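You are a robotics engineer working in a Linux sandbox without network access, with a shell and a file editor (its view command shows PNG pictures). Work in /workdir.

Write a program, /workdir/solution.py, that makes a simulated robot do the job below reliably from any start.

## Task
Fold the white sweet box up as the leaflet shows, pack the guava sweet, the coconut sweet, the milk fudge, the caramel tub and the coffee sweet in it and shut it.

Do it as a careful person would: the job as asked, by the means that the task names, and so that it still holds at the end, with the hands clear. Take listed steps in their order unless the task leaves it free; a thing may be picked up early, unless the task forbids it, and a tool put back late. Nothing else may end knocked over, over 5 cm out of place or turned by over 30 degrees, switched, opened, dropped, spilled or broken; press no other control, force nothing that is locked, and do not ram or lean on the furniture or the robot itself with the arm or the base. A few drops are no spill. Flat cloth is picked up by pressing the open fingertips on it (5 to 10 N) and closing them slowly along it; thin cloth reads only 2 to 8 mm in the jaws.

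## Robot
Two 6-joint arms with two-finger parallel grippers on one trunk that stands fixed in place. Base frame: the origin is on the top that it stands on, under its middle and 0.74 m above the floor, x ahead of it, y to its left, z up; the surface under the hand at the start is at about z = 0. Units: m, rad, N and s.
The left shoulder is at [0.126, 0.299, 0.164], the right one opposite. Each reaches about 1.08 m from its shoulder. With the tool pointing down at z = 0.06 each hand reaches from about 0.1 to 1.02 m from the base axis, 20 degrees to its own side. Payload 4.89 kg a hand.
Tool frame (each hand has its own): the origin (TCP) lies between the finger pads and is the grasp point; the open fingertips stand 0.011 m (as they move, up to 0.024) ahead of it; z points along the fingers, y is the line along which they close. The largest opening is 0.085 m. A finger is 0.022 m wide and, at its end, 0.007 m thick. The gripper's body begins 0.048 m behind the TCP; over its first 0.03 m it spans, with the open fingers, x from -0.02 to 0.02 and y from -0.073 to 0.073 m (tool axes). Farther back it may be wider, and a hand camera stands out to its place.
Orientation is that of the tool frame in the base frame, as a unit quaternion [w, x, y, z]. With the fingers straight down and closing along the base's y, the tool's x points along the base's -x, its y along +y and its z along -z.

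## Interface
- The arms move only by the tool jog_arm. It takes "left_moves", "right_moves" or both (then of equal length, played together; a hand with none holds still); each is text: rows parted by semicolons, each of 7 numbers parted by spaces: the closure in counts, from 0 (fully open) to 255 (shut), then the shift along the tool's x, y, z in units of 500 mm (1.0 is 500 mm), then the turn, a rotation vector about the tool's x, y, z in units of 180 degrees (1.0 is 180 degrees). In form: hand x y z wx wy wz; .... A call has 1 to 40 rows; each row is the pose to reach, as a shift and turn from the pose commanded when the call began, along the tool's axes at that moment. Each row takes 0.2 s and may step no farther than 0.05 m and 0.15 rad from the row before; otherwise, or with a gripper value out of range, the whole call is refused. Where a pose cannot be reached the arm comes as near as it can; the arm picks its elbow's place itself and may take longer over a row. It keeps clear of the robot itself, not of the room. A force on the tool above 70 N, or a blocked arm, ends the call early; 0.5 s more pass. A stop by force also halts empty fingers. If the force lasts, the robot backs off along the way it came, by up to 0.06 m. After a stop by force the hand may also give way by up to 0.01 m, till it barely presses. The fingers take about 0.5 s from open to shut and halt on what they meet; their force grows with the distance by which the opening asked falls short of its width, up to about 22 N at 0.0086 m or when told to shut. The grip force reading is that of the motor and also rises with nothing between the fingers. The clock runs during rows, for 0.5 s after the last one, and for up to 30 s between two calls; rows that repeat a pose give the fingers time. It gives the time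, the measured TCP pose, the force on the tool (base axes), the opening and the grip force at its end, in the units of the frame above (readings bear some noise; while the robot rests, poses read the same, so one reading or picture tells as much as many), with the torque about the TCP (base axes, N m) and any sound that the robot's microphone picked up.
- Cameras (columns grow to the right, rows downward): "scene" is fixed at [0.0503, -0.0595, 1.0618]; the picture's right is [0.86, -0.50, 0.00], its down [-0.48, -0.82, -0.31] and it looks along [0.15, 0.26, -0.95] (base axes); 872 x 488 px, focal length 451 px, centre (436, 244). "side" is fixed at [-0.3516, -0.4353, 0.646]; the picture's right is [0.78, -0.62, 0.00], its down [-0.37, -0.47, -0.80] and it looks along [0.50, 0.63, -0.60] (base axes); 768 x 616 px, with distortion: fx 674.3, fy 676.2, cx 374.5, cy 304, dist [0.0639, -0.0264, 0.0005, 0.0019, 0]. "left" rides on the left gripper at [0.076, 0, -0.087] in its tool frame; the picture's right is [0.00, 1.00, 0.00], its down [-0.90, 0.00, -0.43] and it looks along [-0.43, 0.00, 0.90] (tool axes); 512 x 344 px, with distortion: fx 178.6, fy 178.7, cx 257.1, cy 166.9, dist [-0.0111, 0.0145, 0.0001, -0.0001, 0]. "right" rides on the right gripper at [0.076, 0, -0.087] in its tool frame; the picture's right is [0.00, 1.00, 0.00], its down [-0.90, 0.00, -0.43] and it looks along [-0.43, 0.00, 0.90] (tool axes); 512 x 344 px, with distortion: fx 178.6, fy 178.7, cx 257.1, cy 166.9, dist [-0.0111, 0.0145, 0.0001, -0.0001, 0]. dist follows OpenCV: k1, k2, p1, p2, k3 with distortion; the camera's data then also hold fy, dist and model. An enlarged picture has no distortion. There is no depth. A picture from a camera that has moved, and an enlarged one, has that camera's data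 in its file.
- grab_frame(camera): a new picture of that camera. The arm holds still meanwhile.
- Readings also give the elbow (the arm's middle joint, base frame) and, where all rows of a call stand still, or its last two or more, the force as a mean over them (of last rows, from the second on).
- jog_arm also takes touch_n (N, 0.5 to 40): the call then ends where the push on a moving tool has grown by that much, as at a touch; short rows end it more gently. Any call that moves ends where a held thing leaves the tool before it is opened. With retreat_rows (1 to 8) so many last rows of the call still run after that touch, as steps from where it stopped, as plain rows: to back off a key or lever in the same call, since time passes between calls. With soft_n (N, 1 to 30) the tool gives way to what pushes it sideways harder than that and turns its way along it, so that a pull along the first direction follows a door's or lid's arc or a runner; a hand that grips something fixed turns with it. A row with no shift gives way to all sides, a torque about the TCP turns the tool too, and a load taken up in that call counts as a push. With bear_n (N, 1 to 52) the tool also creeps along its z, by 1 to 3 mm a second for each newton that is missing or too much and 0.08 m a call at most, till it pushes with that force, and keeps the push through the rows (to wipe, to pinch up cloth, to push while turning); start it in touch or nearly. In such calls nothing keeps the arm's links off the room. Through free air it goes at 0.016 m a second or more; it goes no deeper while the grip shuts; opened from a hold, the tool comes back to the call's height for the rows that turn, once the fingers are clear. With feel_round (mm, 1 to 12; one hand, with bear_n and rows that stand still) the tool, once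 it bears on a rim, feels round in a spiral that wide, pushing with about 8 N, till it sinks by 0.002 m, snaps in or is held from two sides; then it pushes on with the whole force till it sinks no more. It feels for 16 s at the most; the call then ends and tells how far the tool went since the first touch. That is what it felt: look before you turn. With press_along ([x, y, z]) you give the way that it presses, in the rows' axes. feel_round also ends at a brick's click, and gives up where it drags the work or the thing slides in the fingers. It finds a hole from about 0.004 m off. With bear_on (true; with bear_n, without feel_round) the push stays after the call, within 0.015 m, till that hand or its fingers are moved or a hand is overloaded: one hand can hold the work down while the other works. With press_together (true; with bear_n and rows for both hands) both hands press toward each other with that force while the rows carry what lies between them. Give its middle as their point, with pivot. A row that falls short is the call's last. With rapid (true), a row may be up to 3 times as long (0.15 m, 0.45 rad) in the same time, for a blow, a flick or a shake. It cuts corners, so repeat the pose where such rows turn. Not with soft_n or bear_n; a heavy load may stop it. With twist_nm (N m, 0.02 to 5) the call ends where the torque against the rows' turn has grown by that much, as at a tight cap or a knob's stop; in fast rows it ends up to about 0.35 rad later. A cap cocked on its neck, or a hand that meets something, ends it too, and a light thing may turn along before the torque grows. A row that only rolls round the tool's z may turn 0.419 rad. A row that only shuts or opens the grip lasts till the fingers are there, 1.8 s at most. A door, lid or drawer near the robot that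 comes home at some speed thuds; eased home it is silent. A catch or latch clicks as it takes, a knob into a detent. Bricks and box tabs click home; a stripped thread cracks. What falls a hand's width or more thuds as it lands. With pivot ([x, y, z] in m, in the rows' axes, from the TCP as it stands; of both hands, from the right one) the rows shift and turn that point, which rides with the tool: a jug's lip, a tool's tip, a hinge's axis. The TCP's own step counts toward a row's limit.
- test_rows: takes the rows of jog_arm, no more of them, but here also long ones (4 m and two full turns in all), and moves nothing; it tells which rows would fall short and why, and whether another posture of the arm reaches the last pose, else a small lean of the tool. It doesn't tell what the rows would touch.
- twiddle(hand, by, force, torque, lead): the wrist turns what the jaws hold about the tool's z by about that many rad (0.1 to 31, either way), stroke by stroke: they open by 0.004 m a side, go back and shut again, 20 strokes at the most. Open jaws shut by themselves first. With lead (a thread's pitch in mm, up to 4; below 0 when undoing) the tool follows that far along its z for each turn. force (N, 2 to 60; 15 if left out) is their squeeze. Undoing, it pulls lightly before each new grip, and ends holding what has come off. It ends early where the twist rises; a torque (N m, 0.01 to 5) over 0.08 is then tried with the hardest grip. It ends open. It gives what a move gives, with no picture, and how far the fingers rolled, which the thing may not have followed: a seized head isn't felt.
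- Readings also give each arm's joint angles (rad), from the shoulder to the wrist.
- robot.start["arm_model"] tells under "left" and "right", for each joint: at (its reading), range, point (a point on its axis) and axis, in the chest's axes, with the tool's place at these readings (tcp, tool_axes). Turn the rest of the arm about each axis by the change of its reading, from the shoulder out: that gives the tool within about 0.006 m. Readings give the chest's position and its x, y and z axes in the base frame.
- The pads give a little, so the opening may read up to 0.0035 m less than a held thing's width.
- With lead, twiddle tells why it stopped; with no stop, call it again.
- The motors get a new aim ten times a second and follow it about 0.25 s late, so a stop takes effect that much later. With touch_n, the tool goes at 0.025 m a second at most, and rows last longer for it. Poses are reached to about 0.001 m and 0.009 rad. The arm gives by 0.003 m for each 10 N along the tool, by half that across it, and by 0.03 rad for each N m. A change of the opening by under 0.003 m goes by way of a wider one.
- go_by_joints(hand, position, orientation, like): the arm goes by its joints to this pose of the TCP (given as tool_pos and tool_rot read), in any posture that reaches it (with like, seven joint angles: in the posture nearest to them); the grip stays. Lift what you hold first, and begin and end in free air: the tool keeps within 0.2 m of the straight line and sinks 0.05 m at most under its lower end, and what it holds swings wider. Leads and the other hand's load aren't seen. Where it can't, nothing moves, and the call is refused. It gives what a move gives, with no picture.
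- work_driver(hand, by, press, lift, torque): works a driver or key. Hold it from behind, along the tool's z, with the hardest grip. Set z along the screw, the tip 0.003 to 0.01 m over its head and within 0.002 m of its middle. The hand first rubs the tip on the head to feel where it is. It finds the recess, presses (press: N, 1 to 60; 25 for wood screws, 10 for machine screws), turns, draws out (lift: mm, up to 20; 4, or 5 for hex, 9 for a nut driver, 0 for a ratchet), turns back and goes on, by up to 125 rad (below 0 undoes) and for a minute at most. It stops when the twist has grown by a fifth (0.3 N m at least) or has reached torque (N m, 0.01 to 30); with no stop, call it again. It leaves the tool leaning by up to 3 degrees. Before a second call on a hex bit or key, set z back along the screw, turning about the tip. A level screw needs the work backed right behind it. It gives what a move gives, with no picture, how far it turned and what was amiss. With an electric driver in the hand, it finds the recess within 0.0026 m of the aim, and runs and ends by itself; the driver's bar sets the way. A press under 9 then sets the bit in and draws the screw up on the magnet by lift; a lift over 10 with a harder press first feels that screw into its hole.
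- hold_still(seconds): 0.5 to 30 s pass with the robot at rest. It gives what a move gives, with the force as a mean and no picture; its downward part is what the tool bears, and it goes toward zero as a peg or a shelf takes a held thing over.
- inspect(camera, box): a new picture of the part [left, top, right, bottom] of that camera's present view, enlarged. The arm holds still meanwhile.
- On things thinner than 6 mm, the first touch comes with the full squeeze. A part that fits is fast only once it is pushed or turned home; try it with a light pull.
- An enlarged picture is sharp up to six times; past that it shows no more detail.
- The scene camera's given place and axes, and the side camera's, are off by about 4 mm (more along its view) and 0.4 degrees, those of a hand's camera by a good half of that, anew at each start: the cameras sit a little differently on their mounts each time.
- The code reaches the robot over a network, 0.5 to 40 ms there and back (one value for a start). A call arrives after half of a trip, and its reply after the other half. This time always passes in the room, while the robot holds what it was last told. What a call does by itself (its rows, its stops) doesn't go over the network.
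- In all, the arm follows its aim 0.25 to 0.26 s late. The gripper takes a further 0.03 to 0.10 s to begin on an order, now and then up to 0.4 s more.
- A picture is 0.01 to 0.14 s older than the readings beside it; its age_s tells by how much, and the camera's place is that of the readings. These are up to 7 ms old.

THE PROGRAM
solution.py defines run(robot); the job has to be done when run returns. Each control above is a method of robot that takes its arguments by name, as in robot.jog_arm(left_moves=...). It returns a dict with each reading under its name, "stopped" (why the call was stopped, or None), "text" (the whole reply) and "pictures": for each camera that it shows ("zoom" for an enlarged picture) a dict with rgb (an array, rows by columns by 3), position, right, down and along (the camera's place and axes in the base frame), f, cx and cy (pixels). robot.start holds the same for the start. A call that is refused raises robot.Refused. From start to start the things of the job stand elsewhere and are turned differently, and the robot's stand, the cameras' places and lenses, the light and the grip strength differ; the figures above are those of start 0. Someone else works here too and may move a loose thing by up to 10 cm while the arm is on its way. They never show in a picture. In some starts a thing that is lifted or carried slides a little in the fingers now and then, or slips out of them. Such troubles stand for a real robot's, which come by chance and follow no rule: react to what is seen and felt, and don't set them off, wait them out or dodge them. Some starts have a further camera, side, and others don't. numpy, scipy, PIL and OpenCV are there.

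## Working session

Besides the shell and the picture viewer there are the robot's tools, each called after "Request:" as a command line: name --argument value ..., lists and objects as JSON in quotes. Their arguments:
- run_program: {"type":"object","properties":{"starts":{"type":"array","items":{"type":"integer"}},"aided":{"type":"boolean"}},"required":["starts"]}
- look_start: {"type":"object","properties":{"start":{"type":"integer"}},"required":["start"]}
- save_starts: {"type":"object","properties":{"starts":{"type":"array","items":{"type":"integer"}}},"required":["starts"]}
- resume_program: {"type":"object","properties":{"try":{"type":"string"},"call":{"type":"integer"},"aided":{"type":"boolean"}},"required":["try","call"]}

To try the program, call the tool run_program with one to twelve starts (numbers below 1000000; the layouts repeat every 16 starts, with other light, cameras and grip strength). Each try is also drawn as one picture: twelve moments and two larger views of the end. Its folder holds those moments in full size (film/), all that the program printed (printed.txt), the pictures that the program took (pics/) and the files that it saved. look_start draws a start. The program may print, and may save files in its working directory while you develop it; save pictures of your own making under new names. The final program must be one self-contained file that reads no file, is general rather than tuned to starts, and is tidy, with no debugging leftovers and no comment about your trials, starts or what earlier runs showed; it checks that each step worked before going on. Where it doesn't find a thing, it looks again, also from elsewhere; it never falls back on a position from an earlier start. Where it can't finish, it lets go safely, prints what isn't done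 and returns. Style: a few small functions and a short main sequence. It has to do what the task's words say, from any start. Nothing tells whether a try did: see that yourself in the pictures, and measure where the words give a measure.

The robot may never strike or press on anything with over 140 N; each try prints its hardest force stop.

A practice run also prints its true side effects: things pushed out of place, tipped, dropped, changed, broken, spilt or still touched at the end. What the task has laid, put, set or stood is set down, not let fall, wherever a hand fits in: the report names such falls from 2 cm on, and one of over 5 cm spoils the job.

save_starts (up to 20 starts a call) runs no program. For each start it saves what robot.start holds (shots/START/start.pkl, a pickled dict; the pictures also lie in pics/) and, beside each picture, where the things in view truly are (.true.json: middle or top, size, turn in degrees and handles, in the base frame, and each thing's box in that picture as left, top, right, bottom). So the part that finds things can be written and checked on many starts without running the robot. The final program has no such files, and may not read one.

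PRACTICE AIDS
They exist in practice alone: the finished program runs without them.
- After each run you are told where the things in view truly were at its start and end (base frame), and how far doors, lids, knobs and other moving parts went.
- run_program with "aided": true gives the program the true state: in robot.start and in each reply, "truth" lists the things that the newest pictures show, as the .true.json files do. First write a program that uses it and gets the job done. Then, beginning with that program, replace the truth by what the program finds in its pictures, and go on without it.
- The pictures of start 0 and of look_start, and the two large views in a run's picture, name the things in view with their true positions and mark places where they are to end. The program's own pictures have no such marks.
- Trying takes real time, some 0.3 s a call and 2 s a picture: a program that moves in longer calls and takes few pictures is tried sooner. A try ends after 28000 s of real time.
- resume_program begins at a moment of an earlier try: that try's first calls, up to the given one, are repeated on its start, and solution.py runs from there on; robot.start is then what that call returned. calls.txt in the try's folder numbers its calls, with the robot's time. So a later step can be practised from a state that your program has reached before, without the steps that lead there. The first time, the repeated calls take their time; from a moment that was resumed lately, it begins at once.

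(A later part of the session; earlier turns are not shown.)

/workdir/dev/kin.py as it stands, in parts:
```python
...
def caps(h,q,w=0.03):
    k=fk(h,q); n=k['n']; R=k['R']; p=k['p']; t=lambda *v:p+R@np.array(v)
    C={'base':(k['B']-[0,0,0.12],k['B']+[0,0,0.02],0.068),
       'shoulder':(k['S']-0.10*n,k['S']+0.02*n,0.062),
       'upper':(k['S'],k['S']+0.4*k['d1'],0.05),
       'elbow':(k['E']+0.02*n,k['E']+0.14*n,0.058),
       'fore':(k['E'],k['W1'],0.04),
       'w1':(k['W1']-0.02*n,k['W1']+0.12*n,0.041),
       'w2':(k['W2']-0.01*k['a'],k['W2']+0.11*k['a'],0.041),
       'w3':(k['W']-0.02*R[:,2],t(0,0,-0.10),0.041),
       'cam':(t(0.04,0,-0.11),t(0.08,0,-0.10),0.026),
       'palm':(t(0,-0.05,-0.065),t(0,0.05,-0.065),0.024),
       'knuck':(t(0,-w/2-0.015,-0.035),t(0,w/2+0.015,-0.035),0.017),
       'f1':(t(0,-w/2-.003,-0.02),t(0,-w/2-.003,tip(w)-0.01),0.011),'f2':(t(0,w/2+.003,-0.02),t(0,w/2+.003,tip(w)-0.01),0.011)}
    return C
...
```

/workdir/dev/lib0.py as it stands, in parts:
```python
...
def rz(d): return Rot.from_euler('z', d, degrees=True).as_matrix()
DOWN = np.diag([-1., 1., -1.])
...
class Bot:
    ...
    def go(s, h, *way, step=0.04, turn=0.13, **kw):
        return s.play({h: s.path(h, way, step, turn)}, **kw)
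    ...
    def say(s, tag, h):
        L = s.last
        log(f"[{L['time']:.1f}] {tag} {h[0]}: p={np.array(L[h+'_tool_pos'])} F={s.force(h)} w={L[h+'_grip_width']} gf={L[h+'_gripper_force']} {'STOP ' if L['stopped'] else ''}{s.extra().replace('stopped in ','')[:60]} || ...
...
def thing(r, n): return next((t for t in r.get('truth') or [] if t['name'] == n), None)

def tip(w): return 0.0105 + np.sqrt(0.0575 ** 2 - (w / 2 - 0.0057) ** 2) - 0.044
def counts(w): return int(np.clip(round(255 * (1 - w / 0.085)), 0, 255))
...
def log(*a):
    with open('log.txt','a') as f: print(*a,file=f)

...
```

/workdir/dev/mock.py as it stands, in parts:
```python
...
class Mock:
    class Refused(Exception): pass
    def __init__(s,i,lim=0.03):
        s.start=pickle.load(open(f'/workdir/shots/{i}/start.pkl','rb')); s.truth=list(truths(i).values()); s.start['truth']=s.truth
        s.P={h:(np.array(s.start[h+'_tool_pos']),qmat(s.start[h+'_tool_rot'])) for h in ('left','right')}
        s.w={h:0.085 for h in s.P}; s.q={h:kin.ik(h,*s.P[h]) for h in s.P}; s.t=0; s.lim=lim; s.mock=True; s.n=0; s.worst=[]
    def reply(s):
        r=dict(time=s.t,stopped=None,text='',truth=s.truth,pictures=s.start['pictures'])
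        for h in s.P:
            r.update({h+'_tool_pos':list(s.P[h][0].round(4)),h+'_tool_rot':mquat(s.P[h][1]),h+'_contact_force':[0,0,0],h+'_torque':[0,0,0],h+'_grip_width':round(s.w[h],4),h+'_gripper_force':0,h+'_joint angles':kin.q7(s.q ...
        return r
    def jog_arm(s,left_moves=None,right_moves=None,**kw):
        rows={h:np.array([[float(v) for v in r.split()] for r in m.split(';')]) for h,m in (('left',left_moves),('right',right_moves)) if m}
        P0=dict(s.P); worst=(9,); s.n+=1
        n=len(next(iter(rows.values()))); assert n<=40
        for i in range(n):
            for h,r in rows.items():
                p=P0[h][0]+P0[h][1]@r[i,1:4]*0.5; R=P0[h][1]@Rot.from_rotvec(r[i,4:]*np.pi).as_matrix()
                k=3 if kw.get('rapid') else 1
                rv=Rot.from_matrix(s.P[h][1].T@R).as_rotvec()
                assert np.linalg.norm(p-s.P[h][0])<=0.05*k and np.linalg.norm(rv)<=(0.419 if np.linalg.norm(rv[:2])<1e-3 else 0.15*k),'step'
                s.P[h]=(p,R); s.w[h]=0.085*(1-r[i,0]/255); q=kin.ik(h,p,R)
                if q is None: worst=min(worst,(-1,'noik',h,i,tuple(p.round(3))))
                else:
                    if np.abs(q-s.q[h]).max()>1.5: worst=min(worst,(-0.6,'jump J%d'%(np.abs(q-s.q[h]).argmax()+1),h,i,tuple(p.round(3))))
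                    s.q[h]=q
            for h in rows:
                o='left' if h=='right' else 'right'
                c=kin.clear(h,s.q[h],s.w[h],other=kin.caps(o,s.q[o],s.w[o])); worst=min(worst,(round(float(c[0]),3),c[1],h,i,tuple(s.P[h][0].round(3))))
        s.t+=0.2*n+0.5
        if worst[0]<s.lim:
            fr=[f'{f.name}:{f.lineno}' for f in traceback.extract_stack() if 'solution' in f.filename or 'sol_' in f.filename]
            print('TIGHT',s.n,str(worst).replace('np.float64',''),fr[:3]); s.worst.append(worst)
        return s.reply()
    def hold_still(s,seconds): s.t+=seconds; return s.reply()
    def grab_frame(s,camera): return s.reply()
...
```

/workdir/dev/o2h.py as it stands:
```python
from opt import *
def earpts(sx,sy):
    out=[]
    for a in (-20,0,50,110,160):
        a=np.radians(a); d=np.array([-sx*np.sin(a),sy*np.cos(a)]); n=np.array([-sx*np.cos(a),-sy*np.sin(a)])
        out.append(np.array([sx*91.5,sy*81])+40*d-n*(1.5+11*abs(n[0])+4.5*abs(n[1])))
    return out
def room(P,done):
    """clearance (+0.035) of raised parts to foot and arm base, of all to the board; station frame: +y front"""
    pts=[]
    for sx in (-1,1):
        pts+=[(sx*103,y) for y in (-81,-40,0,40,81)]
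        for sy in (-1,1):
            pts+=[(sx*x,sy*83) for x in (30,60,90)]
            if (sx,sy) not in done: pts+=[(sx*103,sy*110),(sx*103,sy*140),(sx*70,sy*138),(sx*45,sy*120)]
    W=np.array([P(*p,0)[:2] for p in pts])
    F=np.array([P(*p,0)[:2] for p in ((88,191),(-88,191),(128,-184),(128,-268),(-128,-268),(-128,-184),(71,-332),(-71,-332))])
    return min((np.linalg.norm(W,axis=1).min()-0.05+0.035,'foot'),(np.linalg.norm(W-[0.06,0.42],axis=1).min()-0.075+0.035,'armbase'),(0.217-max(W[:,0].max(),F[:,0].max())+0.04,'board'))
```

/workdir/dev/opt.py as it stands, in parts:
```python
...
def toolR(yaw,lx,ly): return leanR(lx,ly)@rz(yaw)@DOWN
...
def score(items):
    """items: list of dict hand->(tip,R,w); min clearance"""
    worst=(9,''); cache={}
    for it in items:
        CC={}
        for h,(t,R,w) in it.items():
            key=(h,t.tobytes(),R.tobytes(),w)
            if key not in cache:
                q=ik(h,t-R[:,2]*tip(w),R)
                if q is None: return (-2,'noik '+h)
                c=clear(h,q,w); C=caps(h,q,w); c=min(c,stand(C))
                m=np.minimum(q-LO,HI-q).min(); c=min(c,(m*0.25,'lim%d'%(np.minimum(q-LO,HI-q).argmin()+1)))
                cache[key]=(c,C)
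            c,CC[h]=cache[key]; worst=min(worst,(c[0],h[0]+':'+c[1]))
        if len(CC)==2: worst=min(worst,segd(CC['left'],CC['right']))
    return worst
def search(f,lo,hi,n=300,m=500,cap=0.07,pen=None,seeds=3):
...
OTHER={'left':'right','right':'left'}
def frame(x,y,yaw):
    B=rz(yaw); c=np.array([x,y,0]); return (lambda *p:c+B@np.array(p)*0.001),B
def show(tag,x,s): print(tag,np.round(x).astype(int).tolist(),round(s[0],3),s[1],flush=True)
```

```bash
cd /workdir/dev; cat > o4.py <<'E'
from opt import *
from o2h import earpts
import sys
YAW={'left':0,'right':180}
def wall(W,sx,poses):
    def f(v):
        yw,side,hx,hy,lx,ly,lean=v; it=[]
        for pose in poses:
            P,B=frame(*pose); H=(P(-sx*hx,hy,3),B@toolR(YAW[OTHER[W]],lx,ly),0)
            R=B@toolR(YAW[W],-3*sx,side); R2=B@toolR(YAW[W],lean*sx,side)
            for t,r in ((P(sx*162,yw,0),R),(P(sx*135,yw,30),R),(P(sx*68,yw,20),R2)): it.append({W:(t,r,0),OTHER[W]:H})
        return score(it)
    return search(f,[-60,-20,-10,-65,-25,-25,-3],[60,20,45,65,25,25,15],n=100,m=450,pen=lambda v:5e-5*(abs(v[1])+abs(v[4])+abs(v[5])+abs(v[6])))
def ears(W,sx,poses):
    def f(v):
        hx,hy,lx,ly=v[:4]; it=[]
        for pose in poses:
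          P,B=frame(*pose); H=(P(hx,hy,3),B@toolR(YAW[OTHER[W]],lx,ly),0)
          for k,sy in enumerate((-1,1)):
            wx,wy=v[4+2*k:6+2*k]; R=B@toolR(YAW[W],wx,wy)
            it+=[{W:(P(*e,15),R,0),OTHER[W]:H} for e in earpts(sx,sy)]
        return score(it)
    return search(f,[-45,-70,-25,-25]+[-12,-25]*2,[45,70,25,25]+[12,25]*2,n=100,m=450,pen=lambda v:5e-5*(np.abs(v[2:]).sum()))
if sys.argv[1]=='a':
    for x in (0.0,0.02,0.04):
        show(f'far {x}',*wall('right',1,[(x,0.207,-22),(x,0.165,20)]))
        show(f'near {x}',*wall('left',-1,[(x,0.185,0)]))
        show(f'nearears {x}',*ears('left',-1,[(x,0.18,0)]))
else:
    for pose in ((0.0,0.18,0),(0.02,0.18,0),(0.02,0.16,0),(0.05,0.15,0),(0.02,0.17,-20),(0.0,0.17,-40)):
        show(f'farears {pose}',*ears('right',1,[pose]))
E
(python3 o4.py a > /tmp/o1.txt &  python3 o4.py b > /tmp/o2.txt; wait); cat /tmp/o1.txt /tmp/o2.txt
```

```text
far 0.0 [-26, -18, 40, -26, 2, -7, 10] 0.041 r:w2/tube
near 0.0 [-13, -2, 42, -44, 25, 0, 15] 0.07 l:lim3
nearears 0.0 [-18, -39, 22, -19, -10, 18, 0, -18] 0.024 l:palm/bracket
far 0.02 [-38, -20, 11, 2, -5, -16, 13] 0.044 r:palm/bracket
near 0.02 [-27, -7, 32, -32, 24, -11, 0] 0.07 l:lim3
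nearears 0.02 [40, -46, 1, -8, -12, 16, -4, -14] 0.021 l:palm/bracket
far 0.04 [-42, -19, 43, 12, 1, -20, 15] 0.049 w1/w2
near 0.04 [4, -15, 45, -42, 16, -11, 0] 0.07 w3/w3
nearears 0.04 [1, -70, 13, 0, -12, 16, -7, -14] 0.016 l:palm/bracket
farears (0.0, 0.18, 0) [-14, 5, -24, 7, 5, 9, 12, -25] 0.026 w1/w3
farears (0.02, 0.18, 0) [-45, -5, -23, 3, 3, 3, 12, -25] 0.033 r:palm/bracket
farears (0.02, 0.16, 0) [-45, 50, -25, -2, 11, 15, 12, -21] 0.044 w1/w3
farears (0.05, 0.15, 0) [-45, 70, -24, -10, 7, -2, 6, -25] 0.047 w1/w3
farears (0.02, 0.17, -20) [-45, 68, -3, -12, -2, 25, 10, 0] 0.016 r:palm/bracket
farears (0.0, 0.17, -40) [-37, 10, -6, 0, -12, 25, 0, 0] -0.02 r:f2/foot
```

```bash
cd /workdir/dev; sed -i "s/'palm':(t(0,-0.05,-0.065),t(0,0.05,-0.065),0.024)/'palm':(t(0,-0.040-0.12*w,-0.065),t(0,0.040+0.12*w,-0.065),0.024)/" kin.py
cat > o5.py <<'E'
from opt import *
import sys
def wall(W,sx,poses,yawW):
    def f(v):
        yw,side,hx,hy,hyaw,lx,ly,lean=v; it=[]
        for pose in poses:
            P,B=frame(*pose); H=(P(-sx*hx,hy,3),toolR(hyaw,lx,ly),0)
            R=B@toolR(yawW,-3*sx,side); R2=B@toolR(yawW,lean*sx,side)
            for t,r in ((P(sx*162,yw,0),R),(P(sx*135,yw,30),R),(P(sx*68,yw,20),R2)): it.append({W:(t,r,0),OTHER[W]:H})
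        return score(it)
    c=0 if W=='right' else 180
    return search(f,[-60,-20,-10,-65,c-100,-20,-20,-3],[60,20,45,65,c+100,20,20,15],n=100,m=600,cap=0.065,pen=lambda v:1e-4*(abs(v[1])+abs(v[5])+abs(v[6])+abs(v[7])))
def ear(W,e,poses):
    sx,sy=e; c=0 if W=='right' else 180
    def f(v):
        hx,hy,hyaw,lx,ly,y0,ax,ay,bx,by=v; it=[]
        for pose in poses:
            P,B=frame(*pose); H=(P(hx,hy,3),toolR(hyaw,lx,ly),0)
            for a in (-20,30,90,160):
                k=max(0,(a-30)/130); y1=180 if (y0-180)**2<y0**2 else 0
                R=B@toolR(y0+(y1-y0)*k,ax+(bx-ax)*k,ay+(by-ay)*k)
                a=np.radians(a); d=np.array([-sx*np.sin(a),sy*np.cos(a)]); n=np.array([-sx*np.cos(a),-sy*np.sin(a)])
                it.append({W:(P(*(np.array([sx*93,sy*81])+40*d-n*11),20),R,0),OTHER[W]:H})
        return score(it)
    return search(f,[-45,-70,c-100,-20,-20,-90,-15,-20,-3,-20],[45,70,c+100,20,20,270,15,20,3,20],n=150,m=750,cap=0.065,pen=lambda v:5e-5*(np.abs(v[3:5]).sum()+np.abs(v[6:]).sum()))
if sys.argv[1]=='a':
    show('near',*wall('left',-1,[(x,0.19+0.0012*d,d) for x in (0.01,0.05) for d in (-24,20)],0))
    for yw in (180,90): show(f'far {yw}',*wall('right',1,[(0.035,0.19,0),(0.06,0.19,0)],yw))
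    for e,W in (((1,-1),'right'),((1,1),'right'),((-1,1),'left'),((-1,-1),'left')):
        show(f'A {e}',*ear(W,e,[(0.04,0.19,0)]))
else:
    for e,W in (((1,1),'right'),((-1,1),'right'),((-1,-1),'left'),((1,-1),'left')):
        for y in (0.18,0.21): show(f'B {y} {e}',*ear(W,e,[(-0.01,y,-90),(0.035,y,-90)]))
E
(python3 o5.py a > /tmp/o1.txt &  python3 o5.py b > /tmp/o2.txt; wait); cat /tmp/o1.txt /tmp/o2.txt
```

```text
near [48, -20, 44, -22, 213, 20, -20, 3] 0.052 l:lim3
far 180 [-48, -14, 28, -40, 27, -12, -9, 12] 0.066 palm/palm
far 90 [-50, -12, 45, -9, -18, -17, -12, 10] 0.065 l:lim3
A (1, -1) [-45, 31, -42, -11, -20, 210, 11, 4, 1, -14] 0.065 l:lim3
A (1, 1) [-45, 56, -61, -18, -9, 145, 15, -20, -2, -20] 0.03 w1/w3
A (-1, 1) [28, -65, 171, 4, -1, 10, -15, -20, -3, -20] 0.042 l:lim3
A (-1, -1) [45, -27, 108, 20, -4, 53, -8, 17, -1, 0] 0.048 l:f1/foot
B 0.18 (1, 1) [-9, -70, -22, -19, -8, 87, 1, 18, 0, 20] 0.065 w1/w3
B 0.21 (1, 1) [-20, -70, -28, -20, -12, 72, -2, 5, -1, 20] 0.06 l:lim3
B 0.18 (-1, 1) [-38, -70, -51, -20, -2, 233, 3, 14, 0, 20] 0.036 w1/w3
B 0.21 (-1, 1) [5, -70, -67, -20, 0, 203, 15, 20, 1, 20] 0.029 base/f2
B 0.18 (-1, -1) [-20, 70, 222, 0, -8, -55, -2, -16, 3, -20] 0.025 l:lim3
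B 0.21 (-1, -1) [28, 37, 280, 0, -2, 255, 3, -8, 3, -20] 0.015 l:lim3
B 0.18 (1, -1) [38, 70, 143, 20, -4, 11, -15, -20, -1, -20] 0.062 l:knuck/bracket
B 0.21 (1, -1) [45, 70, 179, 19, -10, 21, 0, -9, 0, -17] 0.065 l:palm/bracket
```

```bash
cd /workdir/dev; cat > o6.py <<'E'
from opt import *
import sys
def ear(W,es,poses,hyr=(-70,70)):
    c=0 if W=='right' else 180
    def f(v):
        hx,hy,hyaw,lx,ly=v[:5]; it=[]
        for pose in poses:
          P,B=frame(*pose); H=(P(hx,hy,3),toolR(hyaw,lx,ly),0)
          for j,(sx,sy) in enumerate(es):
            y0,ax,ay,by=v[5+4*j:9+4*j]; y1=180 if y0>0 else 0
            for a,s,k in ((-20,20,0),(40,20,0),(90,25,0.3),(160,40,1)):
                R=B@toolR(y1,ax*(1-k),ay+(by-ay)*k)
                a=np.radians(a); d=np.array([-sx*np.sin(a),sy*np.cos(a)]); n=np.array([-sx*np.cos(a),-sy*np.sin(a)])
                it.append({W:(P(*(np.array([sx*93,sy*81])+s*d-n*(11*abs(n[0])+4.5*abs(n[1])+1.5)),12),R,0),OTHER[W]:H})
        return score(it)
    return search(f,[-45,hyr[0],c-100,-20,-20]+[-9,-15,-25,-25]*len(es),[45,hyr[1],c+100,20,20]+[9,15,25,25]*len(es),n=150,m=750,cap=0.065,pen=lambda v:5e-5*(np.abs(v[3:]).sum()))
if sys.argv[1]=='a':
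    for pose in ((0.02,0.19,0),(0.05,0.19,0),(0.05,0.165,0)):
      for e,W in (((1,-1),'right'),((1,1),'right'),((-1,1),'left'),((-1,-1),'left')):
        show(f'A {pose} {e}',*ear(W,[e],[pose],(-120,120)))
else:
    for y in (0.165,0.19):
      for e,W in (((1,1),'right'),((-1,1),'right'),((-1,-1),'left'),((1,-1),'left')):
         show(f'B {y} {e}',*ear(W,[e],[(-0.01,y,-90),(0.03,y,-90)],(-120,120)))
E
(python3 o6.py a > /tmp/o1.txt &  python3 o6.py b > /tmp/o2.txt; wait); cat /tmp/o1.txt /tmp/o2.txt
```

```text
A (0.02, 0.19, 0) (1, -1) [-44, -7, 100, -20, -6, 4, 14, 6, -21] 0.06 r:w2/tube
A (0.02, 0.19, 0) (1, 1) [-45, -9, -84, -20, 2, 1, 15, -25, -23] 0.039 w1/w3
A (0.02, 0.19, 0) (-1, 1) [44, -91, 280, 15, -1, 0, -15, -25, -24] 0.063 l:lim3
A (0.02, 0.19, 0) (-1, -1) [40, -91, 211, 14, 0, -4, -15, 18, -4] 0.051 l:palm/bracket
A (0.05, 0.19, 0) (1, -1) [-45, -21, -5, -13, -10, 0, 3, -1, -18] 0.065 w3/w3
A (0.05, 0.19, 0) (1, 1) [-45, -8, -11, -20, -4, 1, 15, -25, -25] 0.046 w1/w3
A (0.05, 0.19, 0) (-1, 1) [45, -116, 93, 14, 1, 0, -15, -25, -25] 0.054 l:lim3
A (0.05, 0.19, 0) (-1, -1) [40, -115, 215, 18, 0, 0, -15, 17, -8] 0.048 l:lim3
A (0.05, 0.165, 0) (1, -1) [-39, -12, -36, -16, -7, 2, 5, 2, -10] 0.065 w3/w3
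A (0.05, 0.165, 0) (1, 1) [-45, 9, 17, -20, -5, 4, 13, -25, -25] 0.051 w1/w3
A (0.05, 0.165, 0) (-1, 1) [45, -71, 275, 14, -6, -1, -10, -25, -22] 0.063 l:lim3
A (0.05, 0.165, 0) (-1, -1) [40, -68, 165, 2, -3, -3, -1, 21, 1] 0.032 w3/w3
B 0.165 (1, 1) [43, -113, -72, 0, 0, 0, -15, 25, 25] 0.065 w1/w3
B 0.165 (-1, 1) [15, -120, -95, -20, 0, 0, 11, 13, 20] 0.065 base/w3
B 0.165 (-1, -1) [-32, 120, 212, 0, 0, 0, 6, -14, -25] 0.031 l:lim3
B 0.165 (1, -1) [45, 120, 168, 14, 0, 0, -15, -1, -9] 0.05 l:palm/bracket
B 0.19 (1, 1) [23, -120, -61, -13, 0, 0, -7, 7, 16] 0.066 r:palm/bracket
B 0.19 (-1, 1) [2, -120, -100, -8, 0, 1, 15, 16, 25] 0.046 base/f2
B 0.19 (-1, -1) [21, 112, 80, 0, 0, 0, 0, -18, -25] 0.022 l:lim3
B 0.19 (1, -1) [36, 120, 275, 18, 0, 0, -10, -22, -10] 0.066 l:w3/bracket
```

```bash
cd /workdir/dev; cat > o7.py <<'E'
from opt import *
import sys
EP=((-30,32,0.01),(25,28,0.045),(33,-25,0.045),(3,-25,0.006))
def ears(W,sx,poses,yaws,hyr=(-70,70)):
    c=0 if W=='right' else 180
    def f(v):
        hx,hy,hyaw,lx,ly=v[:5]; it=[]
        for pose in poses:
          P,B=frame(*pose); H=(P(hx,hy,3),toolR(hyaw,lx,ly),0)
          for j,sy in enumerate((-1,1)):
            ax,ay,by=v[5+3*j:8+3*j]
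            for k,(u,vv,w) in enumerate(EP):
                R=B@toolR(yaws[j],ax*(k<2),ay if k<2 else by)
                it.append({W:(P(sx*(91.5-u+w*500),sy*(81+vv),27),R,w),OTHER[W]:H})
        return score(it)
    return search(f,[-40,hyr[0],c-100,-25,-25]+[-15,-25,-25]*2,[40,hyr[1],c+100,25,25]+[15,25,25]*2,n=100,m=600,cap=0.06,pen=lambda v:5e-5*(np.abs(v[3:]).sum()))
def carry(W,sx,yaw,poses):
    def f(v):
        it=[]
        for pose in poses:
            P,B=frame(*pose); it.append({W:(P(sx*91.5,v[0],25),B@toolR(yaw,0,v[1]),0.003)})
        for pose in (poses[0],poses[-1]):
            P,B=frame(*pose); it.append({W:(P(sx*91.5,v[0],25),B@toolR(yaw,0,v[1]),0.04)})
        return score(it)
    return search(f,[-55,-25],[55,25],n=40,m=90,pen=lambda v:5e-5*abs(v[1]))
def front(poses,yaw):
    def f(v):
        hx,hy,hyaw,lx,ly,side=v; it=[]
        for pose in poses:
            P,B=frame(*pose); H=(P(hx,hy,3),toolR(hyaw,lx,ly),0)
            for y,z,w in ((200,0,0),(150,60,0),(110,90,0.06),(70,55,0.06),(81,20,0.01)):
                it.append({'right':(P(0,y,z),B@toolR(yaw,side,0),w),'left':H})
        return score(it)
    return search(f,[-40,-60,-100,-25,-25,-0.1],[40,0,100,25,25,0.1],n=60,m=300,pen=lambda v:5e-5*(np.abs(v[3:]).sum()))
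if sys.argv[1]=='a':
    for yaws in ((90,90),(270,270),(90,270),(270,90)):
        show(f'far {yaws}',*ears('right',1,[(0.04,0.19,0)],yaws))
    for yaw in (90,270):
        show(f'carry1 L {yaw}',*carry('left',-1,yaw,[(0.05,0.166,-24),(0.01,0.215,20),(0.05,0.215,20),(0.04,0.19,0)]))
        for yb in (0.18,0.21):
          for W,sx in (('left',-1),('right',1)):
            show(f'carry2 {W} {yaw} {yb}',*carry(W,sx,yaw,[(0.04,0.19,0),(0.0,0.2,-45),(-0.012,yb,-90),(0.035,yb,-90)]))
else:
    for yaws in ((90,90),(270,270),(90,270),(270,90)):
        show(f'near {yaws}',*ears('left',-1,[(0.04,0.19,0)],yaws))
    for yaw in (0,180):
        for yb in (0.18,0.21): show(f'front {yaw} {yb}',*front([(-0.012,yb,-90),(0.035,yb,-90)],yaw))
E
(python3 o7.py a > /tmp/o1.txt &  python3 o7.py b > /tmp/o2.txt; wait); cat /tmp/o1.txt /tmp/o2.txt
```

```text
far (90, 90) [-40, 66, -34, -25, -12, 12, 0, -1, 10, -16, -18] 0.04 l:lim3
far (270, 270) [-40, 15, 33, -25, -6, -4, 0, -22, 15, -24, -25] 0.046 l:lim3
far (90, 270) [-40, 1, 30, -25, -3, 9, 1, -1, 15, -25, -25] 0.045 l:lim3
far (270, 90) [-40, 18, 4, -22, -7, 0, -1, -8, 15, -8, -25] 0.046 l:lim3
carry1 L 90 [47, -2] 0.008 l:lim6
carry2 left 90 0.18 [-42, 2] -0.033 l:cam/shoulder
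carry2 right 90 0.18 [55, 16] 0.034 r:palm/bracket
carry2 left 90 0.21 [-55, 0] -0.5 l:J6
carry2 right 90 0.21 [55, 25] 0.064 r:palm/bracket
carry1 L 270 [-18, -13] 0.071 l:w2/tube
carry2 left 270 0.18 [-48, -19] 0.012 l:w1/base
carry2 right 270 0.18 [55, 24] 0.039 r:palm/bracket
carry2 left 270 0.21 [-54, -20] 0.005 l:w1/base
carry2 right 270 0.21 [52, 6] 0.052 r:lim6
near (90, 90) [31, 62, 280, 0, -1, 0, 0, -1, 0, 0, 0] -0.5 l:J6
near (270, 270) [38, -68, 151, 13, -1, -1, 10, -2, -15, -25, -19] 0.034 l:cam/shoulder
near (90, 270) [7, -70, 174, 17, 0, -14, -1, 17, -4, -24, -8] 0.005 l:lim6
near (270, 90) [40, -37, 231, 7, 0, 1, 18, 4, -14, 0, -1] 0.011 l:lim6
front 0 0.18 [-20, -60, 100, -25, 9, 0] 0.021 l:lim3
front 0 0.21 [-27, -59, -31, 3, -6, 0] 0.01 w1/cam
front 180 0.18 [-7, -60, -40, -3, 2, 0] 0.017 l:lim3
front 180 0.21 [-17, -52, -22, -1, -4, 0] 0.012 w3/palm
```

```bash
cd /workdir/dev; sed -i "s/(m\*0.25,/(m*0.6,/" opt.py; python3 - <<'E'
s=open('o7.py').read()
s=s[:s.index("if sys.argv")]
s=s.replace("[-40,-60,-100,-25,-25,-0.1],[40,0,100,25,25,0.1],n=60,m=300","[-40,-60,-180,-35,-25,-20],[40,-30,180,25,25,20],n=200,m=900")
s+='''
if sys.argv[1]=='a':
    show(f'far',*ears('right',1,[(0.04,0.19,0)],(270,270)))
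    show(f'far',*ears('right',1,[(0.04,0.19,0)],(90,90)))
    show(f'near',*ears('left',-1,[(0.04,0.19,0)],(270,270)))
    show(f'near',*ears('left',-1,[(0.02,0.185,0)],(270,270)))
else:
    for yaw in (0,180):
        for yb in (0.17,0.19,0.21): show(f'front {yaw} {yb}',*front([(-0.012,yb,-90),(0.035,yb,-90)],yaw))
'''
open('o7.py','w').write(s)
E
(python3 o7.py a > /tmp/o1.txt &  python3 o7.py b > /tmp/o2.txt; wait); cat /tmp/o1.txt /tmp/o2.txt
```

```text
far [-40, 5, 51, -25, -2, 12, -3, -5, 12, -25, -24] 0.044 base/cam
far [-40, 70, -26, -25, -12, -6, 0, -5, 13, -25, -22] 0.056 base/f2
near [40, 10, 234, 25, 0, -11, 0, 1, -15, -25, -20] 0.034 l:cam/shoulder
near [40, -59, 151, 23, -3, 0, 9, 0, -15, -25, -20] 0.052 l:cam/shoulder
front 0 0.17 [-40, -60, -94, -35, 8, 5] 0.056 w1/cam
front 0 0.19 [-40, -60, -33, -35, 6, 9] 0.056 r:w2/tube
front 0 0.21 [-40, -60, -56, -35, 3, 13] 0.056 w1/w3
front 180 0.17 [-40, -48, -35, -34, 7, 7] 0.051 r:w2/tube
front 180 0.19 [-29, -60, 21, -35, 9, 9] 0.055 w1/w3
front 180 0.21 [-32, -60, -39, -35, 5, 13] 0.055 r:w2/tube
```

```bash
cd /workdir/dev; cat > o8.py <<'E'
from opt import *
import sys
YAW={'left':-90,'right':90}
EP=((-30,32,0.01),(25,28,0.045),(33,-25,0.045),(3,-25,0.006))
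def job(W,sx,poses,do_wall,do_ears):
    def f(v):
        hx,hy,hyaw,lx,ly,yw,side,lean=v[:8]; it=[]
        for pose in poses:
          P,B=frame(*pose); H=(P(-sx*hx,hy,3),toolR(YAW[OTHER[W]]+hyaw,lx,ly),0)
          if do_wall:
            R=B@toolR(YAW[W],0,side); R2=B@toolR(YAW[W],lean*sx,side)
            for t,r in ((P(sx*155,yw,0),R),(P(sx*130,yw,30),R),(P(sx*63,yw,22),R2)): it.append({W:(t,r,0),OTHER[W]:H})
          for j,sy in enumerate((-1,1)[:2*do_ears]):
            ax,ay=v[8+2*j:10+2*j]
            for k,(u,vv,w) in enumerate(EP):
                R=B@toolR(YAW[W],sx*ax*(k<2),ay)
                it.append({W:(P(sx*(91.5-u+w*500),sy*(81+vv),27),R,w),OTHER[W]:H})
        return score(it)
    return search(f,[0,-70,-0.1,-25,-25,-55,-20,0]+[0,-25]*2,[30,70,0.1,25,25,55,20,20]+[15,25]*2,n=100,m=600,cap=0.058,pen=lambda v:5e-5*(np.abs(v[3:5]).sum()+np.abs(v[6:]).sum()))
if sys.argv[1]=='a':
    show('nearwall',*job('left',-1,[(x,0.19+0.0012*d,d) for x in (0.01,0.04) for d in (-24,20)],1,0))
    for p in ((0.02,0.185,0),(0.035,0.185,0)): show(f'near ears {p}',*job('left',-1,[p],0,1))
else:
    for p in ((0.02,0.185,0),(0.035,0.185,0)):
        show(f'far both {p}',*job('right',1,[p],1,1))
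E
(python3 o8.py a > /tmp/o1.txt &  python3 o8.py b > /tmp/o2.txt; wait); cat /tmp/o1.txt /tmp/o2.txt
```

```text
nearwall [30, -38, 0, 25, 7, 19, -6, 20, 10, 1, 0, 6] 0.042 w1/w2
near ears (0.02, 0.185, 0) [30, 21, 0, 25, -20, -30, 2, 2, 2, -1, 15, -15] 0.034 palm/palm
near ears (0.035, 0.185, 0) [30, -70, 0, 25, -25, -23, 0, 0, 8, 2, 15, -25] 0.042 l:cam/shoulder
far both (0.02, 0.185, 0) [30, -58, 0, -25, 17, -53, -13, 14, 7, -18, 14, -25] 0.035 w1/w3
far both (0.035, 0.185, 0) [30, 70, 0, -25, -6, -55, 0, 0, 0, 0, 2, -24] 0.03 l:w1/base
```

```bash
cd /workdir/dev; cat > o9.py <<'E'
from opt import *
import sys
YAW={'left':-90,'right':90}
EP=((-30,32,0.01),(25,28,0.045),(33,-25,0.045),(3,-25,0.006))
def job(W,sx,poses,sy):
    def f(v):
        hx,hy,hyaw,lx,ly,a,b,c=v; it=[]
        for pose in poses:
          P,B=frame(*pose); H=(P(-sx*hx,hy,3),toolR(YAW[OTHER[W]]+hyaw,lx,ly),0)
          if not sy:
            R=B@toolR(YAW[W],0,b); R2=B@toolR(YAW[W],c*sx,b)
            for t,r in ((P(sx*155,a,0),R),(P(sx*130,a,30),R),(P(sx*63,a,22),R2)): it.append({W:(t,r,0),OTHER[W]:H})
          else:
            for k,(u,vv,w) in enumerate(EP):
                R=B@toolR(YAW[W],sx*c*(k<2),b)
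                it.append({W:(P(sx*(91.5-u+w*500),sy*(81+vv),27),R,w),OTHER[W]:H})
        return score(it)
    return search(f,[0,-60,-10,-25,-25,-50,-25 if sy else -15,0],[35,60,100,25,25,50,25 if sy else 15,15],n=150,m=750,cap=0.058,pen=lambda v:5e-5*(np.abs(v[3:5]).sum()+np.abs(v[6:]).sum()))
A=[(0.03,0.187,0)]
if sys.argv[1]=='a':
    show('nearwall',*job('left',-1,[(x,0.19+0.0012*d,d) for x in (0.01,0.04) for d in (-24,20)],0))
    for sy in (-1,1): show(f'near ear {sy}',*job('left',-1,A,sy))
else:
    for sy in (0,-1,1): show(f'far {sy}',*job('right',1,A,sy))
E
(python3 o9.py a > /tmp/o1.txt &  python3 o9.py b > /tmp/o2.txt; wait); cat /tmp/o1.txt /tmp/o2.txt
```

```text
nearwall [25, -11, 58, 25, -18, 27, -13, 8] 0.054 l:cam/shoulder
near ear -1 [35, -35, 100, 24, 0, 42, 9, 15] 0.056 palm/w3
near ear 1 [35, -50, 59, 2, -10, -25, -25, 15] 0.043 l:cam/shoulder
far 0 [34, 2, 47, -25, 1, -49, -1, 3] 0.059 l:w1/base
far -1 [35, -6, 61, -20, 0, 33, 0, 6] 0.059 w3/palm
far 1 [35, 23, 73, -25, -2, 27, -25, 15] 0.056 base/f2
```

```bash
cd /workdir/dev; cat > p1.py <<'E'

OTHER={'left':'right','right':'left'}
YAW={'left':-90,'right':90}
SIDE={'left':-1,'right':1}
class Frame:
    """origin in m, yaw in degrees; points are given in mm"""
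    def __init__(s,x,y,yaw): s.c=np.array([x,y,0.]); s.yaw=yaw; s.B=rz(yaw)
    def P(s,*p): return s.c+s.B@np.array(p,float)*0.001
    def inv(s,P): return s.B.T@(np.asarray(P)-s.c)*1000
    def sub(s,x,y,yaw): return Frame(*s.P(x,y,0)[:2],s.yaw+yaw)
    def tool(s,x,y,z,yaw=0,lx=0,ly=0,w=0,g=None):
        R=s.B@Rot.from_rotvec(np.radians([-ly,lx,0])).as_matrix()@rz(yaw)@DOWN
        drop=0.011*abs(R[2,0])+0.0042*abs(R[2,1])
        return s.P(x,y,z)+Z*drop-R[:,2]*tip(w/1000),R,counts(w/1000) if g is None else g
WORLD=Frame(0,0,0)
def see(b):
    t=thing(b.last,'white sweet box'); return Frame(*t['centre'][:2],(t['yaw']-180+180)%360-180)
def tipof(b,h):
    p,R=b.pose(h); return p+R[:,2]*tip(b.last[h+'_grip_width'])
def wait_pose(h,box): return WORLD.tool(-190,200,120,-90,-10) if h=='left' else WORLD.tool(215,130,130,90,5)
HOLD={'left':(-35,12,-25,-25,0),'right':(30,-25,160,24,-10)}
def hold(b,h,box,spec=None,depth=2.5):
    x,y,yaw,lx,ly=spec or HOLD[h]; F=Frame(*box.P(x,y,0)[:2],0); T=lambda z:F.tool(0,0,z,yaw,lx,ly)
    b.go(h,T(85),T(10),T(7),T(5),T(3),T(1),T(-depth),(None,)); b.say('hold',h)
def rise(b,h,z=0.085):
    b.go(h,(b.cmd[h][0]+Z*z,))
def aside(b,h,box,z=0.085):
    b.go(h,(b.cmd[h][0]+Z*z,),wait_pose(h,box))
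def lift_edge(b,h,F,L,yaw,side,top=40):
    """F: origin on the hinge, x outward. returns the frame corrected by touch and a pose maker"""
    T=lambda r,z,lean=-3,w=0:F.tool(r+4.6+w/2,0,z,yaw,lean,side,w)
    b.go(h,T(L+7,70),T(L+7,8),T(L+7,5),T(L+7,3),T(L+7,1),T(L+7,-0.3),(None,)); b.say('down',h)
    b.go(h,T(L-6,-0.3),step=0.0015,touch_n=7); b.say('edge',h)
    r=F.inv(tipof(b,h))[0]-4.6; log('edge at',round(r-L,1))
    F=F.sub(r-L,0,0)
    return F,[T(L*np.cos(t)-2.5-3*t,L*np.sin(t)*0.97-0.3) for t in np.radians([0,2,5,9,14,20,27,34,top])]
def fold_wall(b,h,box,y,side,lean,angle=150):
    sx=SIDE[h]; F=box.sub(sx*91.5,y,0 if sx>0 else 180)
    F2,way=lift_edge(b,h,F,49,90,side*sx); shift=F2.c-F.c; way=[(p+shift,R,g) for p,R,g in way]
    b.go(h,*way); b.say('lifted',h)
    a=np.radians(angle); T=lambda r,z,lean:F2.tool(r+4.6,0,z,90,lean,side*sx)
    end=T(38*np.cos(a)+1.5*np.sin(a),1.5+38*np.sin(a)-1.5*np.cos(a),lean)
    b.go(h,T(-15,30,lean),end,(None,),(None,),step=0.012); b.say('over',h)
    b.go(h,T(-12,32,lean),T(25,36,lean),T(25,75,lean),step=0.02); b.say('set',h)
    return Frame(*(box.c+shift)[:2],box.yaw)
def fold_ear(b,h,box,sy,ly,lx,gap=8):
    sx=SIDE[h]
    T=lambda u,v,w,z=27,k=0:box.tool(sx*(91.5-u+w/2),sy*(81+v),z,YAW[h],sx*lx*k,ly,w)
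    b.go(h,T(-32,32,10,70,1),T(-32,32,10,k=1))
    b.go(h,T(0,32,25,k=1),T(22,28,45,k=1),T(32,10,45,k=.5),T(32,-25,45),(None,),step=0.012); b.say('swept',h)
    b.go(h,T(gap-3+15,-25,gap+15),T(gap-3+5,-25,gap+5),T(gap-3,-25,gap),(None,),(None,),(None,)); b.say('pinched',h)
    b.go(h,T(30,-25,40),T(40,0,50),T(45,10,55),T(45,10,55,70),step=0.015); b.say('ear',h)
def carry(b,h,box,y,ly,targets):
    sx=SIDE[h]; T=lambda F,z,w,g=None:F.tool(sx*91.5,y,z,YAW[h],0,ly,w,g)
    b.go(h,T(box,75,36),T(box,22,36),T(box,22,20),T(box,22,8),T(box,22,3,255),(None,),(None,)); b.say('pinch',h)
    way=[]
    for t in targets:
        n=1+int(abs(t.yaw-box.yaw)/6)
        way+=[T(Frame(*(box.c+(t.c-box.c)*k/n)[:2],box.yaw+(t.yaw-box.yaw)*k/n),22,3,255) for k in range(1,n+1)]; box=t
    b.go(h,*way,(None,),step=0.015); b.say('carried',h)
    b.go(h,T(box,22,12),T(box,22,36),(None,),T(box,75,36)); b.say('left it',h)
    return box
def drag(b):
    for i in range(5):
        box=see(b); goal=np.array([min(box.c[0],0.03),0.19+0.0012*box.yaw,0]); d=goal-box.c
        if np.linalg.norm(d)<0.008: return box
        hold(b,'right',box,depth=1)
        b.go('right',(b.cmd['right'][0]+d/0.8,),(None,),step=0.012); b.say('drag','right')
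        rise(b,'right',0.02)
def stage1(b):
    b.go('left',WORLD.tool(330,270,250,0),WORLD.tool(100,150,220,-30),WORLD.tool(-100,170,170,-60),wait_pose('left',0))
    b.go('right',wait_pose('right',0))
    box=drag(b)
    hold(b,'right',box); box=fold_wall(b,'left',box,27,-13,8); aside(b,'right',box)
    box=carry(b,'left',box,-18,-13,[Frame(0.03,0.187,0)])
    hold(b,'left',box); box=fold_wall(b,'right',box,-45,0,3)
    return box
def stage2(b,box):
    fold_ear(b,'right',box,-1,0,6); fold_ear(b,'right',box,1,-25,15)
    b.go('right',wait_pose('right',0)); aside(b,'left',box)
    hold(b,'right',box)
    fold_ear(b,'left',box,-1,9,15); fold_ear(b,'left',box,1,-25,15)
    b.go('left',wait_pose('left',0)); aside(b,'right',box)
E
cat > e14.py <<'E'
def run(robot):
    b=Bot(robot); box=stage1(b); stage2(b,box); robot.grab_frame(camera='scene')
E
cat lib0.py p1.py e14.py > ../solution.py; sed -i 's/lim=0.03)/lim=0.036)/' mock.py
python3 - <<'E'
s=open('/workdir/dev/mock.py').read()
s=s.replace("        s.t+=0.2*n+0.5\n","""        s.t+=0.2*n+0.5
        if len(rows)==1 and 'right' in rows and max(P0['right'][0][2],s.P['right'][0][2])<0.03 and P0['right'][0][0]<0.17 and s.w['right']<0.001 and not kw and abs(P0['right'][0][2]-s.P['right'][0][2])<1e-4 and s.n<16:
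            t=[t for t in s.truth if t['name']=='white sweet box'][0]; t['centre']=list(np.array(t['centre'])+0.8*(s.P['right'][0]-P0['right'][0]))
""")
s=s.replace("        for i in range(n):\n            for h,r","        if 'touch_n' in kw: n=max(1,int(n*0.6))\n        for i in range(n):\n            for h,r")
s=s.replace("        return s.reply()\n    def hold","        r=s.reply(); r['stopped']='touch' if 'touch_n' in kw else None; return r\n    def hold")
open('/workdir/dev/mock.py','w').write(s)
E
python3 mock.py 12 13 15
```

```text
TIGHT 29 (0.007, 'w3/w1(o)', 'right', 6, ((0.104), (0.27), (0.093))) ['run:193', 'stage2:187', 'fold_ear:160']
TIGHT 30 (0.031, 'w3/w1(o)', 'right', 0, ((0.126), (0.242), (0.105))) ['run:193', 'stage2:188', 'go:53']
TIGHT 40 (0.019, 'cam/shoulder', 'left', 3, ((-0.044), (0.27), (0.049))) ['run:193', 'stage2:190', 'fold_ear:160']
start 12 time 95 calls 42
TIGHT 29 (0.007, 'w3/w1(o)', 'right', 6, ((0.104), (0.27), (0.093))) ['run:193', 'stage2:187', 'fold_ear:160']
TIGHT 30 (0.031, 'w3/w1(o)', 'right', 0, ((0.126), (0.242), (0.105))) ['run:193', 'stage2:188', 'go:53']
TIGHT 40 (0.019, 'cam/shoulder', 'left', 3, ((-0.044), (0.27), (0.049))) ['run:193', 'stage2:190', 'fold_ear:160']
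start 13 time 97 calls 42
TIGHT 29 (0.007, 'w3/w1(o)', 'right', 6, ((0.104), (0.27), (0.093))) ['run:193', 'stage2:187', 'fold_ear:160']
TIGHT 30 (0.031, 'w3/w1(o)', 'right', 0, ((0.126), (0.242), (0.105))) ['run:193', 'stage2:188', 'go:53']
TIGHT 40 (0.019, 'cam/shoulder', 'left', 3, ((-0.044), (0.27), (0.049))) ['run:193', 'stage2:190', 'fold_ear:160']
start 15 time 96 calls 42
```

```bash
cd /workdir/dev; sed -i "s/T(30,-25,40),T(40,0,50),T(45,10,55),T(45,10,55,70),step=0.015/T(22,-25,32),T(24,0,36),T(24,0,36,62),step=0.015/" p1.py; cat lib0.py p1.py e14.py > ../solution.py; python3 mock.py 12
```

```text
TIGHT 29 (0.024, 'w3/w1(o)', 'right', 5, ((0.115), (0.258), (0.087))) ['run:193', 'stage2:187', 'fold_ear:160']
start 12 time 94 calls 42
```

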